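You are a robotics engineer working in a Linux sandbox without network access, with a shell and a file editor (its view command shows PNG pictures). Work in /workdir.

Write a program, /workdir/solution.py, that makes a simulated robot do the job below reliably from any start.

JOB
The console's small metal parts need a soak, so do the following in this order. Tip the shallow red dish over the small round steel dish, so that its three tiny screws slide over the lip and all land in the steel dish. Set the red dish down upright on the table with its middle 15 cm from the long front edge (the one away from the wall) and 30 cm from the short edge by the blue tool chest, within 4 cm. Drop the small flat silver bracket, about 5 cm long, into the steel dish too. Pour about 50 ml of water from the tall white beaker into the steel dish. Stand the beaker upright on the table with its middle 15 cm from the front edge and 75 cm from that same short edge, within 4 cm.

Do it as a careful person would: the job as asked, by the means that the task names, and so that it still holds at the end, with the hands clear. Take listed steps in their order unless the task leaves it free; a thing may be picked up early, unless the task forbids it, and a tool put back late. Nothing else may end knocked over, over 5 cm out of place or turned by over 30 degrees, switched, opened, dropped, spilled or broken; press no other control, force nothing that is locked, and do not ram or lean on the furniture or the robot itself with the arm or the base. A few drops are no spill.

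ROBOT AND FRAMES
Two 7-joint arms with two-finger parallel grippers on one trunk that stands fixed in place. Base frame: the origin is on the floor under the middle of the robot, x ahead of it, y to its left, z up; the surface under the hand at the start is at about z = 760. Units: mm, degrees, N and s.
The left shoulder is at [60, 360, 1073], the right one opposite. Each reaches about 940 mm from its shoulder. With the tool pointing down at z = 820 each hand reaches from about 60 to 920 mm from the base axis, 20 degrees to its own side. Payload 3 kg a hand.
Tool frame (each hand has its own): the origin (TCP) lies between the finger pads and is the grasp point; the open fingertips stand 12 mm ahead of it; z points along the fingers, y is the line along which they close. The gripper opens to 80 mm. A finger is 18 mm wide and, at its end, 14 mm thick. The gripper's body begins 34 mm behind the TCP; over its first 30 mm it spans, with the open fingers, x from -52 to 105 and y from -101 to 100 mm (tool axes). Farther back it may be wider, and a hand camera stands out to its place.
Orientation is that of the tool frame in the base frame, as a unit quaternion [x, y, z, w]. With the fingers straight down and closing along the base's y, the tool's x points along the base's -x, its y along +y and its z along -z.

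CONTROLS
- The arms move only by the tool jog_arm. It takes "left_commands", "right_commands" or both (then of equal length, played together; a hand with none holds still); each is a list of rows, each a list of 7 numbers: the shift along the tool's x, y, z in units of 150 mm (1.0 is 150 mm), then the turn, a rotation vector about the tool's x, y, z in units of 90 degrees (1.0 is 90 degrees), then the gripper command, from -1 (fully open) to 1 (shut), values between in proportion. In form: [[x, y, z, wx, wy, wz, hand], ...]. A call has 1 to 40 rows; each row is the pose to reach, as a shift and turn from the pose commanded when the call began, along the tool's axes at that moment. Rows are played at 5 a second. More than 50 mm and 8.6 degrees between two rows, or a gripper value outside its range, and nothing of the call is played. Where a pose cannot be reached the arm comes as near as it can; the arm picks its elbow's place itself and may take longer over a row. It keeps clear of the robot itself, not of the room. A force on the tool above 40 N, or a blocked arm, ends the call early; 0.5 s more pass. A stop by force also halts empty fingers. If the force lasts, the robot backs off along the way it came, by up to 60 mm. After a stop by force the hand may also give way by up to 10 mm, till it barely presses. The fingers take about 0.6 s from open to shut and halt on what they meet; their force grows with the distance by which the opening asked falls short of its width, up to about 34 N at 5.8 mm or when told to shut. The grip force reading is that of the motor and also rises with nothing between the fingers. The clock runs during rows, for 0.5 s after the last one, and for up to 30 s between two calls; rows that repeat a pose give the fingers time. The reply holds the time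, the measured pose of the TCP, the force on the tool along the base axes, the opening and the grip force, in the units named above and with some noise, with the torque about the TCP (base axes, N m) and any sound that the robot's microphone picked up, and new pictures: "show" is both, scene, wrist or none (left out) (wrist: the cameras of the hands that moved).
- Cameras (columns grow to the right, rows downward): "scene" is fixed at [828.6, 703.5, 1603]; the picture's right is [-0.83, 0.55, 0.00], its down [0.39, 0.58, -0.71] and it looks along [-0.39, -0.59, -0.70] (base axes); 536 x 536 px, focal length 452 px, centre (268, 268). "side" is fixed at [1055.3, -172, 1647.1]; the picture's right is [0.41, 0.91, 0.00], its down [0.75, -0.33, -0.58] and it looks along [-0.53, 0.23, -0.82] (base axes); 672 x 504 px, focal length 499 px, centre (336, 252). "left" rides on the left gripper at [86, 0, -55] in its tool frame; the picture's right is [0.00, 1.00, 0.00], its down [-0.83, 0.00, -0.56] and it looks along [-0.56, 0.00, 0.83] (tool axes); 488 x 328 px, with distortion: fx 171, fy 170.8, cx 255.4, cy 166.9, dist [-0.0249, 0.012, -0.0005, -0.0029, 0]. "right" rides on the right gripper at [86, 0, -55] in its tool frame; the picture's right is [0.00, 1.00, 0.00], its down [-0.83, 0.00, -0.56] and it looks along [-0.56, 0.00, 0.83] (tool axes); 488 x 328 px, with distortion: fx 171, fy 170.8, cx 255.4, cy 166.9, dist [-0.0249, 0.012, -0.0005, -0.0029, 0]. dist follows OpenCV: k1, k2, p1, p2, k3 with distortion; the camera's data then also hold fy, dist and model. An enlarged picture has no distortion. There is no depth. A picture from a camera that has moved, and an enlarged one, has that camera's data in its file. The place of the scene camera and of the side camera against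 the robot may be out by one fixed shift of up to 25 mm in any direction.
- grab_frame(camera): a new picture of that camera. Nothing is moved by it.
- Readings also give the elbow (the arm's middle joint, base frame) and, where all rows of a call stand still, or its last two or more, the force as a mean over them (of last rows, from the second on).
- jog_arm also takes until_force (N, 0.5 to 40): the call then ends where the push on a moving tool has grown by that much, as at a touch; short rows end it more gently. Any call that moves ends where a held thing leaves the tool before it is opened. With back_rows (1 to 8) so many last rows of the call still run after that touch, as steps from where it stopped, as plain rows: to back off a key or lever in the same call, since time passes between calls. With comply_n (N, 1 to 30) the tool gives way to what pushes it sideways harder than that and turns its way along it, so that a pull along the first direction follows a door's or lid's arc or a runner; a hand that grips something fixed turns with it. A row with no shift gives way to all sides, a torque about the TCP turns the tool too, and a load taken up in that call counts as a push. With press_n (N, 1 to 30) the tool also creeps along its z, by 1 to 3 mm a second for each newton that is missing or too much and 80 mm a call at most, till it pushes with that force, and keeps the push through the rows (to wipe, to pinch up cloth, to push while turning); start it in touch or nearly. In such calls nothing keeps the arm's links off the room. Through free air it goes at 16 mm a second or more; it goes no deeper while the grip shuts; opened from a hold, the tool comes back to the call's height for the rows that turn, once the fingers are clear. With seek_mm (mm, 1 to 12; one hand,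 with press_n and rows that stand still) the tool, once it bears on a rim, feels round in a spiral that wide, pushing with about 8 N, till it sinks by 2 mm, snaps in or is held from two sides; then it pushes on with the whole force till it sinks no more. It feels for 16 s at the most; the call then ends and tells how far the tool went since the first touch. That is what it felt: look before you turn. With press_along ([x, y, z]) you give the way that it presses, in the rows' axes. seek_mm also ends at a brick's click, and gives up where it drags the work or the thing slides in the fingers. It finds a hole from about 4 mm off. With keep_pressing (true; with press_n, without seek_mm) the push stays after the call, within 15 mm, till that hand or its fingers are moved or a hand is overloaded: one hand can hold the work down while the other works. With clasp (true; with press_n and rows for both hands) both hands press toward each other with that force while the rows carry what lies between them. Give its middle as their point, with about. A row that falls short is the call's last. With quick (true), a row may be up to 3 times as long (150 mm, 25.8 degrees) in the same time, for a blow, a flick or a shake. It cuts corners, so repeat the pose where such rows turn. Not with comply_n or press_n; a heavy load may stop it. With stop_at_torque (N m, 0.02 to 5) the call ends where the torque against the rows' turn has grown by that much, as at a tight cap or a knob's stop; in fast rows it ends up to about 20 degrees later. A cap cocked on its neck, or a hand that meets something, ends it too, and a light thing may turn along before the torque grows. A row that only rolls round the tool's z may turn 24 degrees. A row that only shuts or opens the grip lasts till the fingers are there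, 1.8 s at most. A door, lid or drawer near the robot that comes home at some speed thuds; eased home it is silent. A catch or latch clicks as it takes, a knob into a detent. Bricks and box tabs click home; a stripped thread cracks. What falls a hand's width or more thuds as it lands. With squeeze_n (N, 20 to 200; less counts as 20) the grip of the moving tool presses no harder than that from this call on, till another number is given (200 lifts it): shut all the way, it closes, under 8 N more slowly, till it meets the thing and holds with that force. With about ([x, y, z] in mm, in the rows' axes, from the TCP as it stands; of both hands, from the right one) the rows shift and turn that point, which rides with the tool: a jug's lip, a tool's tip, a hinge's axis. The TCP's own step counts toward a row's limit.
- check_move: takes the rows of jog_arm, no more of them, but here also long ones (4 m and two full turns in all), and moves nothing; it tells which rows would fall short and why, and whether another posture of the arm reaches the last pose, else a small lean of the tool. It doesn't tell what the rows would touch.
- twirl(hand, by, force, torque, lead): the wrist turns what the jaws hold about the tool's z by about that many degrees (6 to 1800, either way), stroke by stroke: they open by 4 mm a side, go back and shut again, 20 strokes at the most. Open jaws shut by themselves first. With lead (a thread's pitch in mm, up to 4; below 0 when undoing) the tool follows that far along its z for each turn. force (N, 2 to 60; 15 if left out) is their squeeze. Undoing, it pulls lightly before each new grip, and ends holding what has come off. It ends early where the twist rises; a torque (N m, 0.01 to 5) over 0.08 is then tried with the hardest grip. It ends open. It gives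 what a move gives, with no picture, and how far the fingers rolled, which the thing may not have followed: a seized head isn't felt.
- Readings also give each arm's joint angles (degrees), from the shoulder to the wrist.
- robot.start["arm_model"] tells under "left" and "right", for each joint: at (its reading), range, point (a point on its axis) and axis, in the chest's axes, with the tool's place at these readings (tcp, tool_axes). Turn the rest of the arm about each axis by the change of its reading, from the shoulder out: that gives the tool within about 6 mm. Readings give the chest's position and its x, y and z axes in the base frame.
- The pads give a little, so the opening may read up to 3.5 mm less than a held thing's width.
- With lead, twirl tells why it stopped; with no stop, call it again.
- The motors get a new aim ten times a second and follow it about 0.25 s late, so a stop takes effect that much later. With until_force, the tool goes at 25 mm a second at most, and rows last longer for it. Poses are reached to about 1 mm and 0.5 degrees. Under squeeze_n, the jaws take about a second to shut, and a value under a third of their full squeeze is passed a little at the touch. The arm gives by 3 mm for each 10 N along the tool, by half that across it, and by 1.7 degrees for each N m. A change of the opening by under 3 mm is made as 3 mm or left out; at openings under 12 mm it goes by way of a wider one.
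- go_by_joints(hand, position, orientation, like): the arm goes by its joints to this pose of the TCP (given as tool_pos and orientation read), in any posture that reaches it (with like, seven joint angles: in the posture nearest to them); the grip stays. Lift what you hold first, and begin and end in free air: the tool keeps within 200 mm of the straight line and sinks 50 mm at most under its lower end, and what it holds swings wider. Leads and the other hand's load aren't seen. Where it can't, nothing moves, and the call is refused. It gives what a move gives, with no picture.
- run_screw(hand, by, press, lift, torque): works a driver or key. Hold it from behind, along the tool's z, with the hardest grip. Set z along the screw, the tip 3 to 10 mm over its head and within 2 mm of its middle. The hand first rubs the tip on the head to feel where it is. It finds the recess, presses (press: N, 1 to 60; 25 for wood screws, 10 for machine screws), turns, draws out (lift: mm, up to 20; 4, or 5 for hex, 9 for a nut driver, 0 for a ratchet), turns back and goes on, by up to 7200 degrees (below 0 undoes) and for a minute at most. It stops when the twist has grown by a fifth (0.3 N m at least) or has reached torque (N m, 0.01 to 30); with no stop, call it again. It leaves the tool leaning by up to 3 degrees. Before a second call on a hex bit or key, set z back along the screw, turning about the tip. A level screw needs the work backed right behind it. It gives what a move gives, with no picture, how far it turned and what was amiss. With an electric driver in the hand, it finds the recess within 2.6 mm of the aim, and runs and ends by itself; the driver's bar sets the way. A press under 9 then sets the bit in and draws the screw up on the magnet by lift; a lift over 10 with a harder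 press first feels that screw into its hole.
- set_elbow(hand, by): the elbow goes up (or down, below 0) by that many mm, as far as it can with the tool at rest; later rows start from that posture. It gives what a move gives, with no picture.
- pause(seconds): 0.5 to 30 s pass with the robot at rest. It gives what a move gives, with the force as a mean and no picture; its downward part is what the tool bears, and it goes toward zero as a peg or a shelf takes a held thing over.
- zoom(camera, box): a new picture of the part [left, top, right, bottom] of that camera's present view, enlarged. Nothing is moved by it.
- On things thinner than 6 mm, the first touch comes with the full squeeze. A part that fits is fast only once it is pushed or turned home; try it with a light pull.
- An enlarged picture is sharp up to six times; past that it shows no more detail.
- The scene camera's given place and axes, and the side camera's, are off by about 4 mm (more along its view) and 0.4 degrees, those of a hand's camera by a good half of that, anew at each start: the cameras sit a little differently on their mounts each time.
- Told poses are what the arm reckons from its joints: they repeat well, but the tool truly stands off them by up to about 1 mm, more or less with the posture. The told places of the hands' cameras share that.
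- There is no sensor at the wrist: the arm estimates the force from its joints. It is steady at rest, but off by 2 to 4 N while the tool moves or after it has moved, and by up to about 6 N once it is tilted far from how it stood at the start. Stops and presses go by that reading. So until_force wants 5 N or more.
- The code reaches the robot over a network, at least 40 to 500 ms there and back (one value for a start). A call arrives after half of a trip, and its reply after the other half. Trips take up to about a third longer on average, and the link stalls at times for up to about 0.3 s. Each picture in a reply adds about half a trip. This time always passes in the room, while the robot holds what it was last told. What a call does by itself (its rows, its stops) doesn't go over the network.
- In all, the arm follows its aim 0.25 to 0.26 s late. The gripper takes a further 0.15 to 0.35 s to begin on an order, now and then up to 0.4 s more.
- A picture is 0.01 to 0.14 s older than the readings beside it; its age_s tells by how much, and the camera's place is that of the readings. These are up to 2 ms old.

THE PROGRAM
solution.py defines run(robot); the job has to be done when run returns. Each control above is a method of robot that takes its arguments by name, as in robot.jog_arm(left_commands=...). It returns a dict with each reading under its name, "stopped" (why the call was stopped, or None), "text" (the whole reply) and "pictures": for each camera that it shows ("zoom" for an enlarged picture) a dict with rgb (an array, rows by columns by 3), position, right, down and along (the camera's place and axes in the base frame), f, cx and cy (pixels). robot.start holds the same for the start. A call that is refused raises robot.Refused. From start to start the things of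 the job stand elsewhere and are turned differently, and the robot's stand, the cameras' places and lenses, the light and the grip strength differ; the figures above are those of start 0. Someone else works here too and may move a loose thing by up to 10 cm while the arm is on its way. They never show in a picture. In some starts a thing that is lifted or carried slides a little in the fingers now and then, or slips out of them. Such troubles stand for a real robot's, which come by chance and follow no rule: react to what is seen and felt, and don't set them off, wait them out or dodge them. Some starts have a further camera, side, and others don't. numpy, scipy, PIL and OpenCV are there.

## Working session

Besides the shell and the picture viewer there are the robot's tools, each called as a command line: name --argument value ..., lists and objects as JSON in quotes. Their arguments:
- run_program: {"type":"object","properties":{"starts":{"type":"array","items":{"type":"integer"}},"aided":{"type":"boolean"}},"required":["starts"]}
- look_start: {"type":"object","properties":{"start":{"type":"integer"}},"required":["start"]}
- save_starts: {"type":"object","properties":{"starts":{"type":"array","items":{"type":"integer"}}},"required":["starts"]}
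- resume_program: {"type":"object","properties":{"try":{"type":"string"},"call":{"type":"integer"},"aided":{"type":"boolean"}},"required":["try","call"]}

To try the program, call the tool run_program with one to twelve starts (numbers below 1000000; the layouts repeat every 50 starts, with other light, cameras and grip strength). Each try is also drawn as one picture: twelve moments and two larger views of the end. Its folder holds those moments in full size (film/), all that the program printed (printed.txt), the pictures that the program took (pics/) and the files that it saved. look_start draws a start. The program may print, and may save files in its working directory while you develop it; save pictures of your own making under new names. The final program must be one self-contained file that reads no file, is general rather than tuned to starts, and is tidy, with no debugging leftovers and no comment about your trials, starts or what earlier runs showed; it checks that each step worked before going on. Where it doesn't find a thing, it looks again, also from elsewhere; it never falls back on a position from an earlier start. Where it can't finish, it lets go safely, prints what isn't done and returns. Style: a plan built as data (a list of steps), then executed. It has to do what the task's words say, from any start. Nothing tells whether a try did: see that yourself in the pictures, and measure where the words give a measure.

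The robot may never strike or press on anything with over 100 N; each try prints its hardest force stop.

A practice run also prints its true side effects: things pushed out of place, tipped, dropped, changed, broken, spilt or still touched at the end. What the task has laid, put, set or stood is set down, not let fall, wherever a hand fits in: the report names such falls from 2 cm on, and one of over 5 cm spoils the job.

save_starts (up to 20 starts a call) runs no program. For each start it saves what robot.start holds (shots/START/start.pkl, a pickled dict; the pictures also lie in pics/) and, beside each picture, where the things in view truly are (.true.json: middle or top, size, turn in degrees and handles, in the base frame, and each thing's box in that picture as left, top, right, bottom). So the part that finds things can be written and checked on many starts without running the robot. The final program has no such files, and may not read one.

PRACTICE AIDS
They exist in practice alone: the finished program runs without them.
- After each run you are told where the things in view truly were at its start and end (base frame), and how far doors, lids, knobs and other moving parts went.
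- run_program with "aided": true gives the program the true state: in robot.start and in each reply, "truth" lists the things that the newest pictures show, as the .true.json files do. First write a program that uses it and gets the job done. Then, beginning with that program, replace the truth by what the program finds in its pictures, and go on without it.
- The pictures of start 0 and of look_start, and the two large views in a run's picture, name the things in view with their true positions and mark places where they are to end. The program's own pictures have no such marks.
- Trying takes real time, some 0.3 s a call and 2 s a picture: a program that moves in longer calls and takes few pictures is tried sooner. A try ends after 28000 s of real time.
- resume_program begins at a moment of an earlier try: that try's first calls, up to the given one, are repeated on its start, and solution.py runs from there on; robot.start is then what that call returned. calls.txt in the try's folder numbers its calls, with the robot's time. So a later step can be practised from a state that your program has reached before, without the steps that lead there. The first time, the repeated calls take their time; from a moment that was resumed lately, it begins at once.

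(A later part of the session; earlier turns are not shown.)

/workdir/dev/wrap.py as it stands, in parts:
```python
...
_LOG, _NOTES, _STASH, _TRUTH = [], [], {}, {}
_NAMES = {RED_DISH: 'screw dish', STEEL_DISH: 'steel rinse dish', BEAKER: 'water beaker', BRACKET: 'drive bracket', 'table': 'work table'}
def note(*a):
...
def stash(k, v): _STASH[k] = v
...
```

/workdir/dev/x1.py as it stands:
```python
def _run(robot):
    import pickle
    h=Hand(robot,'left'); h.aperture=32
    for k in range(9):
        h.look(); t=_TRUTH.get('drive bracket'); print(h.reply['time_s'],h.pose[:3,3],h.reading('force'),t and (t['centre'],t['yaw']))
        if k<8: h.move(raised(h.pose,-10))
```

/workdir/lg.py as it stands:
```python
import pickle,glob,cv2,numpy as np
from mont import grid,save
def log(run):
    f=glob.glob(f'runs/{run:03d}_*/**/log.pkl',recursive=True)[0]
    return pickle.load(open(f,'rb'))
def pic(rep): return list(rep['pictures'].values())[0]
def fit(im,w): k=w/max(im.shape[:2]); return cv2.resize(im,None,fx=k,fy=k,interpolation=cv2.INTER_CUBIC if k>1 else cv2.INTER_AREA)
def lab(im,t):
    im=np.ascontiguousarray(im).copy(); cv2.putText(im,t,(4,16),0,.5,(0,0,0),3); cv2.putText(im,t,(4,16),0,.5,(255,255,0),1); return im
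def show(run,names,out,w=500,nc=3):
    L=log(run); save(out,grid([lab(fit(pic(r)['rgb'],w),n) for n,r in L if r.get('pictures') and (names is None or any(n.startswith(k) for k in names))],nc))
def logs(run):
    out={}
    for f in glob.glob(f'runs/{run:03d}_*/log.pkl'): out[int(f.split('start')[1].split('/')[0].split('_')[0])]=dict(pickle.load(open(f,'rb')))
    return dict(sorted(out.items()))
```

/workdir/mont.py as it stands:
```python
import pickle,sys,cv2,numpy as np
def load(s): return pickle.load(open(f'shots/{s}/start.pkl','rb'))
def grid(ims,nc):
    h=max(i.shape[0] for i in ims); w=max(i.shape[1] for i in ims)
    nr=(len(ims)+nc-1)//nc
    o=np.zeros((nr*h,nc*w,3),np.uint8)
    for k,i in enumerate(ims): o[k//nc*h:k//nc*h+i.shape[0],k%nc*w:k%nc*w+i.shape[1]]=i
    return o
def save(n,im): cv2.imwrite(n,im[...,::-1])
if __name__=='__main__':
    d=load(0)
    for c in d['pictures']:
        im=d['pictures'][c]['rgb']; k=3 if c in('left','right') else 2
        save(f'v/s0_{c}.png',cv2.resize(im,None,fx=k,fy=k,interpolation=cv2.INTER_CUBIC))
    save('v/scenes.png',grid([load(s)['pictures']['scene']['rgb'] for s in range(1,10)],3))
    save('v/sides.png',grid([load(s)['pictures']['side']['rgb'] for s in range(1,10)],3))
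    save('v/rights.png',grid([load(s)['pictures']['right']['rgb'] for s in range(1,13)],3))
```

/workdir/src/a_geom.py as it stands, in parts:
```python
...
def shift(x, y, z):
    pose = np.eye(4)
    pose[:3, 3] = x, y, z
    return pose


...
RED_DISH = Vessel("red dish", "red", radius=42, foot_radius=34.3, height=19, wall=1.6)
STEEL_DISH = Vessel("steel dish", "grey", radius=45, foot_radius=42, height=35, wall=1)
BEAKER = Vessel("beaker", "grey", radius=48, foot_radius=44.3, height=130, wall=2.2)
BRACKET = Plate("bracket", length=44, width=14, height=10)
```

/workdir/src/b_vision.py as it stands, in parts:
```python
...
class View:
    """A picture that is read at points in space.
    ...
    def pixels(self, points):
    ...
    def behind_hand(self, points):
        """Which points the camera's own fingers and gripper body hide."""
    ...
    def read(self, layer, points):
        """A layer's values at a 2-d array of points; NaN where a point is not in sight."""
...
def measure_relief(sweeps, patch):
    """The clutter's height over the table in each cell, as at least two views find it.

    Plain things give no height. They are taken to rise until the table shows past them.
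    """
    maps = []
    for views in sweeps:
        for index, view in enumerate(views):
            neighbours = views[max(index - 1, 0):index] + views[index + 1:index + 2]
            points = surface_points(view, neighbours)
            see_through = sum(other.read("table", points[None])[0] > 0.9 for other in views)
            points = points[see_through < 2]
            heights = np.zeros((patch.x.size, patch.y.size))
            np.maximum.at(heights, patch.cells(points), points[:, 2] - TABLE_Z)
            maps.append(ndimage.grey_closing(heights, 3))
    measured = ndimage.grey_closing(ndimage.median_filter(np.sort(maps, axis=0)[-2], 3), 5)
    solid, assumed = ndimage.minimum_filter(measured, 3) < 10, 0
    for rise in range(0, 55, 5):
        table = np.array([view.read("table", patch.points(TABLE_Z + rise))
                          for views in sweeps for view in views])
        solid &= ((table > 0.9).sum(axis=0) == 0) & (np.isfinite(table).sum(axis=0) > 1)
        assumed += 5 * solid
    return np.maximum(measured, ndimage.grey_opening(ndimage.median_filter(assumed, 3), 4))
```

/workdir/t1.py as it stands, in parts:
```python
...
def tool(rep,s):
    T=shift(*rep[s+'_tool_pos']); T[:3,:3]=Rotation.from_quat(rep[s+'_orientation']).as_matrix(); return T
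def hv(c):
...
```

```bash
cd /workdir && cat > rl.py <<'E'
import pickle,glob,sys,time
from lg import fit,lab
from mont import grid,save
exec(''.join(open(f).read() for f in sorted(glob.glob('/workdir/src/*.py'))))
np.set_printoptions(precision=1,suppress=True,linewidth=200)
def note(*a): pass
def error(*a): return ''
NAMES={RED_DISH:'screw dish',STEEL_DISH:'steel rinse dish',BEAKER:'water beaker',BRACKET:'drive bracket'}
class Run:
    def __init__(s,run,start=None):
        s.dir=glob.glob(f'/workdir/runs/{run:03d}_start{"*" if start is None else start}')[0]
        s.log,s.stash=pickle.load(open(s.dir+'/log.pkl','rb')); s.notes=open(s.dir+'/notes.txt').read().split('\n')
        s.start=int(s.dir.split('start')[1])
    def side(s,i): return s.log[i][1]['camera']
    def state(s,i,side=None):
        side=side or s.side(i)
        for n,k,r in s.log[i::-1]:
            if side+'_tool_pos' in r:
                T=shift(*r[side+'_tool_pos']); T[:3,:3]=Rotation.from_quat(r[side+'_orientation']).as_matrix(); return T,r[side+'_opening']
    def pic(s,i): return list(s.log[i][2]['pictures'].values())[0]
    def view(s,i): return View(s.pic(i),*s.state(i))
    def truth(s,i,name):
        for n,k,r in s.log[i::-1]:
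            for t in r.get('truth') or []:
                if t['name']==NAMES.get(name,name): return t
    def at(s,key): return [int(l[1:].split()[0]) for l in s.notes if l.startswith('[') and key in l]
    def img(s,i,w=480,pts=None,t=''):
        im=s.pic(i)['rgb']; k=w/max(im.shape[:2]); im=lab(fit(im,w),f'{s.start}:{i} {t}')
        if pts is not None:
            v=s.view(i); pts=pts[~v.behind_hand(pts)]
            for p in v.pixels(pts)*k:
                if abs(p).max()<3000: cv2.circle(im,(int(p[0]),int(p[1])),1,(0,255,0),-1)
        return im
def runs(run): return [Run(run,int(d.split('start')[1])) for d in sorted(glob.glob(f'/workdir/runs/{run:03d}_start*'),key=lambda d:int(d.split('start')[1]))]
def out(ims,nc=3): save('/workdir/v/a.png',grid(ims,nc))
def drawH(H,t=''):
    im=cv2.resize(cv2.applyColorMap(np.uint8(H*1.27),cv2.COLORMAP_TURBO)[...,::-1],None,fx=4,fy=4,interpolation=0).copy()
    for i in range(2,H.shape[0],5):
        for j in range(5,H.shape[1],7):
            if H[i,j]>0: cv2.putText(im,str(int(H[i,j])),(j*4-8,i*4+4),0,.33,(255,255,255),1)
    return lab(im,t)
E
python -c "
from rl import *
r=Run(9)
out([r.img(i) for i in (47,49,57,59,55,56,64,74)]+[fit(drawH(r.stash['relief'][80:180,80:230]),480)])
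print(r.log[84][2]['text'],r.log[80][2].keys())
"
```

```text
time_s: 125.3
left_tool_pos: [636.9, 10.6, 773.1]
left_orientation: [0.755, -0.656, 0.001, 0.0]
left_force: [-0.7, 1.8, 0.2]
left_mean force: [-0.75, 1.79, 0.42]
left_torque: [-0.21, 0.04, -0.06]
left_opening: 0.0
left_grasp_force: 26.3
left_joint angles: [52.3, 49.7, -23.6, 94.9, 27.6, 41.2, 113.0]
left_elbow: [262.9, 151.1, 1219.9]
right_tool_pos: [449.4, -482.5, 1137.6]
right_orientation: [-0.676, 0.737, 0.004, 0.003]
right_force: [-1.2, -1.5, 0.3]
right_mean force: [-1.12, -1.53, 0.34]
right_torque: [0.14, 0.0, 0.06]
right_opening: 19.9
right_grasp_force: 0.1
right_joint angles: [15.8, -30.9, -28.3, 135.5, -14.3, 73.0, -89.8]
right_elbow: [-26.0, -425.0, 1380.7]
left joints allow a turn about the tool's z of: [360.0, -20.0]
chest position: [0.0, -0.1, 1073.1]
chest axes: [[1.0, 0.0, 0.0], [0.0, 1.0, 0.0], [0.0, 0.0, 1.0]] dict_keys(['stopped', 'text', 'taken', 'truth', 'pictures'])
```

View /workdir/v/a.png

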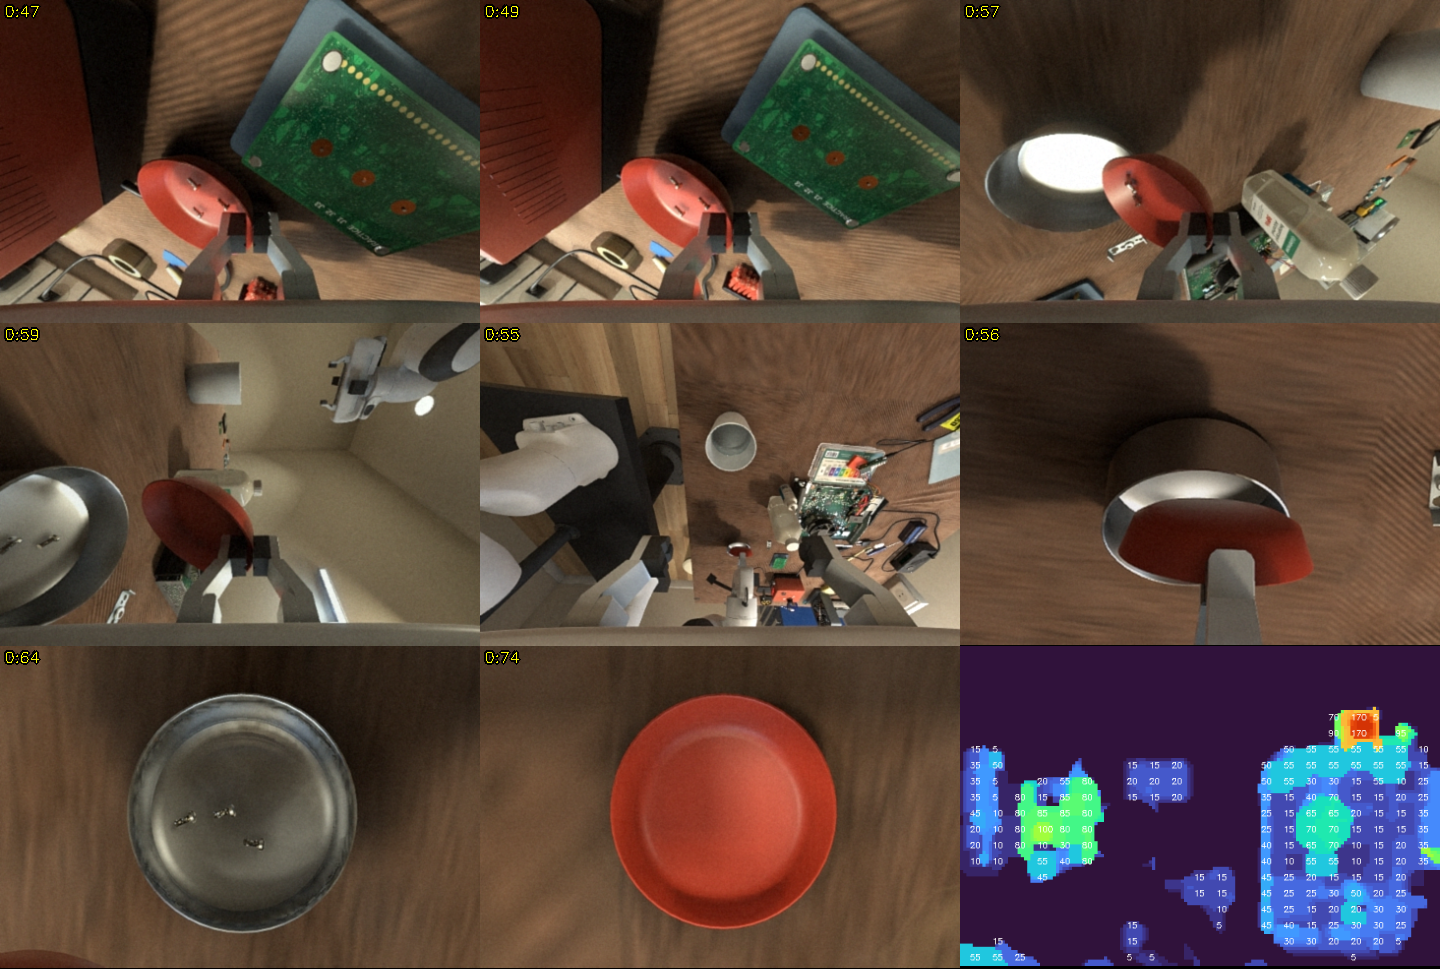

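```bash
cd /workdir && python -c "
from rl import *
r=Run(9)
m=r.log[0][2]['arm_model']
import pprint; pprint.pprint(m['right'],width=200)
print(r.log[58][2]['text'])
print([ (i,x['text']) for i,(n,k,x) in enumerate(r.log) if n=='check_move' and 'every row is in' not in x['text']][:3], r.log[1][2])
fs=sorted(glob.glob('runs/004*/film/*')); print(fs)
out([cv2.imread(f)[...,::-1] for f in fs[8:11]])
"
```

```text
{'at': [15.02, -4.27, 4.99, 119.57, 0.42, 64.68, 19.83],
 'axis': [[0.0, 0.0, 1.0], [-0.2592, 0.9658, 0.0], [-0.072, -0.0193, 0.9972], [-0.3421, 0.9396, -0.0065], [0.8504, 0.3066, -0.4276], [-0.3391, 0.9407, 0.0002], [0.0001, 0.0002, -1.0]],
 'point': [[60.0, -360.0, 0.0], [60.0, -360.0, 0.0], [37.3, -366.1, 315.1], [114.6, -337.9, 321.2], [474.1, -207.6, 231.6], [474.1, -207.6, 231.6], [556.9, -177.8, 124.6]],
 'range': [[-164.0, 164.0], [-99.0, 99.0], [-164.0, 164.0], [6.0, 174.0], [-164.0, 164.0], [-33.0, 179.0], [-209.0, 119.0]],
 'slides': [False, False, False, False, False, False, False],
 'tcp': [556.9, -177.8, 24.6],
 'tool_axes': [[-1.0, 0.0001, -0.0001], [0.0001, 1.0, 0.0002], [0.0001, 0.0002, -1.0]]}
time_s: 83.4
left_tool_pos: [450.6, 480.3, 1140.3]
left_orientation: [0.677, 0.736, 0.0, -0.001]
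left_force: [-1.1, -1.2, 0.4]
left_mean force: [-1.06, -1.25, 0.35]
left_torque: [0.2, -0.08, -0.06]
left_opening: 79.9
left_grasp_force: 0.1
left_joint angles: [-10.4, -27.1, -5.7, 135.6, -2.9, 71.4, -99.8]
left_elbow: [-10.9, 355.1, 1392.1]
right_tool_pos: [514.8, -8.6, 903.8]
right_orientation: [-0.001, 0.695, 0.719, -0.001]
right_force: [-0.2, -4.0, -3.6]
right_mean force: [-0.23, -3.85, -3.72]
right_torque: [0.13, -0.09, -0.05]
right_opening: 3.8
right_grasp_force: 34.0
right_joint angles: [-56.9, 97.9, 74.2, 134.5, 17.7, 12.9, -34.8]
right_elbow: [295.9, -576.1, 1007.0]
right joints allow a turn about the tool's z of: [190.0, -170.0]
chest position: [0.0, -0.1, 1073.1]
chest axes: [[1.0, 0.0, 0.0], [0.0, 1.0, 0.0], [0.0, 0.0, 1.0]]
[] {'stopped': None, 'text': 'every row is in reach', 'every row is in reach': '', 'truth': [{'name': 'screw dish', 'centre': [790.0, -140.0, 770.0], 'size': [84.0, 82.0, 19.0], 'yaw': -90.0, 'tilt': 0, 'foot_top_z': [760.0, 779.0]}, {'name': 'steel rinse dish', 'centre': [513.0, 9.0, 778.0], 'size': [90.0, 88.0, 35.0], 'yaw': -165.0, 'tilt': 0, 'foot_top_z': [760.0, 795.0]}, {'name': 'work table', 'centre': [830.0, 300.0, 383.0], 'size': [1750.0, 1030.0, 767.0], 'yaw': -90.0, 'tilt': 0, 'foot_top_z': [0.0, 767.0]}, {'name': 'drive bracket', 'centre': [640.0, 10.0, 765.0], 'size': [44.0, 14.0, 10.0], 'yaw': -82.0, 'tilt': 0, 'foot_top_z': [760.0, 770.0]}, {'name': 'water beaker', 'centre': [449.0, 449.0, 825.0], 'size': [96.0, 94.0, 130.0], 'yaw': -136.0, 'tilt': 0, 'foot_top_z': [760.0, 890.0]}, {'name': 'alcohol bottle cap', 'centre': [624.0, 222.0, 924.0], 'size': [32.0, 32.0, 16.0], 'yaw': -89.0, 'tilt': 0, 'foot_top_z': [916.0, 932.0]}, {'name': 'soldering station power key', 'centre': [740.0, -222.0, 846.0], 'handles': [[740.0, -222.0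, 847.0]], 'moves': 'slides', 'axis': [0.0, 0.0, -1.0], 'now': -0.0, 'shut_open': [0.0, 2.0]}, {'name': 'flux bottle nozzle cap', 'centre': [630.0, 284.0, 857.0], 'size': [27.0, 27.0, 39.0], 'yaw': -90.0, 'tilt': 0, 'foot_top_z': [838.0, 877.0]}, {'name': 'soldering iron lead', 'centre': [630.0, -256.0, 769.0], 'corners': [[698.0, -218.0, 800.0], [614.0, -167.0, 762.0], [605.0, -348.0, 764.0], [662.0, -365.0, 798.0]], 'top_z': 800.0}, {'name': 'temperature dial', 'centre': [782.0, -274.0, 853.0], 'handles': [[782.0, -274.0, 855.0]], 'moves': 'turns', 'axis': [0.0, 0.0, -1.0], 'pivot': [782.0, -274.0, 850.0], 'now': -120.0, 'shut_open': [-120.0, 120.0]}, {'name': 'isopropyl alcohol bottle', 'centre': [624.0, 222.0, 844.0], 'size': [62.0, 62.0, 169.0], 'yaw': -89.0, 'tilt': 0, 'foot_top_z': [760.0, 929.0]}, {'name': 'practice board', 'centre': [705.0, -95.0, 770.0], 'size': [96.0, 64.0, 20.0], 'yaw': -90.0, 'tilt': 0, 'foot_top_z': [760.0, 780.0]}, {'name': 'soldering station', 'centre': [770.0, -250.0, 802.0], 'size': [110.0, 125.0, 84.0], 'yaw': -90.0, 'tilt': 0, 'foot_top_z': [760.0, 844.0]}, {'name': 'flux bottle', 'centre': [630.0, 284.0, 803.0], 'size': [35.0, 35.0, 86.0], 'yaw': -90.0, 'tilt': 0, 'foot_top_z': [760.0, 846.0]}, {'name': 'soldering iron', 'centre': [757.0, -365.0, 800.0], 'size': [190.0, 21.0, 21.0], 'yaw': 0.0, 'tilt': 1, 'foot_top_z': [788.0, 811.0]}, {'name': 'console front cover', 'centre': [680.0, 201.0, 785.0], 'size': [257.0, 60.0, 50.0], 'yaw': -90.0, 'tilt': 0, 'foot_top_z': [760.0, 810.0]}], 'pictures': {}}
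['runs/004_start0/film/00_0s.png', 'runs/004_start0/film/01_5s.png', 'runs/004_start0/film/02_5s.png', 'runs/004_start0/film/03_11s.png', 'runs/004_start0/film/04_18s.png', 'runs/004_start0/film/05_18s.png', 'runs/004_start0/film/06_25s.png', 'runs/004_start0/film/07_25s.png', 'runs/004_start0/film/08_31s.png', 'runs/004_start0/film/09_36s.png', 'runs/004_start0/film/10_36s.png', 'runs/004_start0/film/11_37s.png']
```

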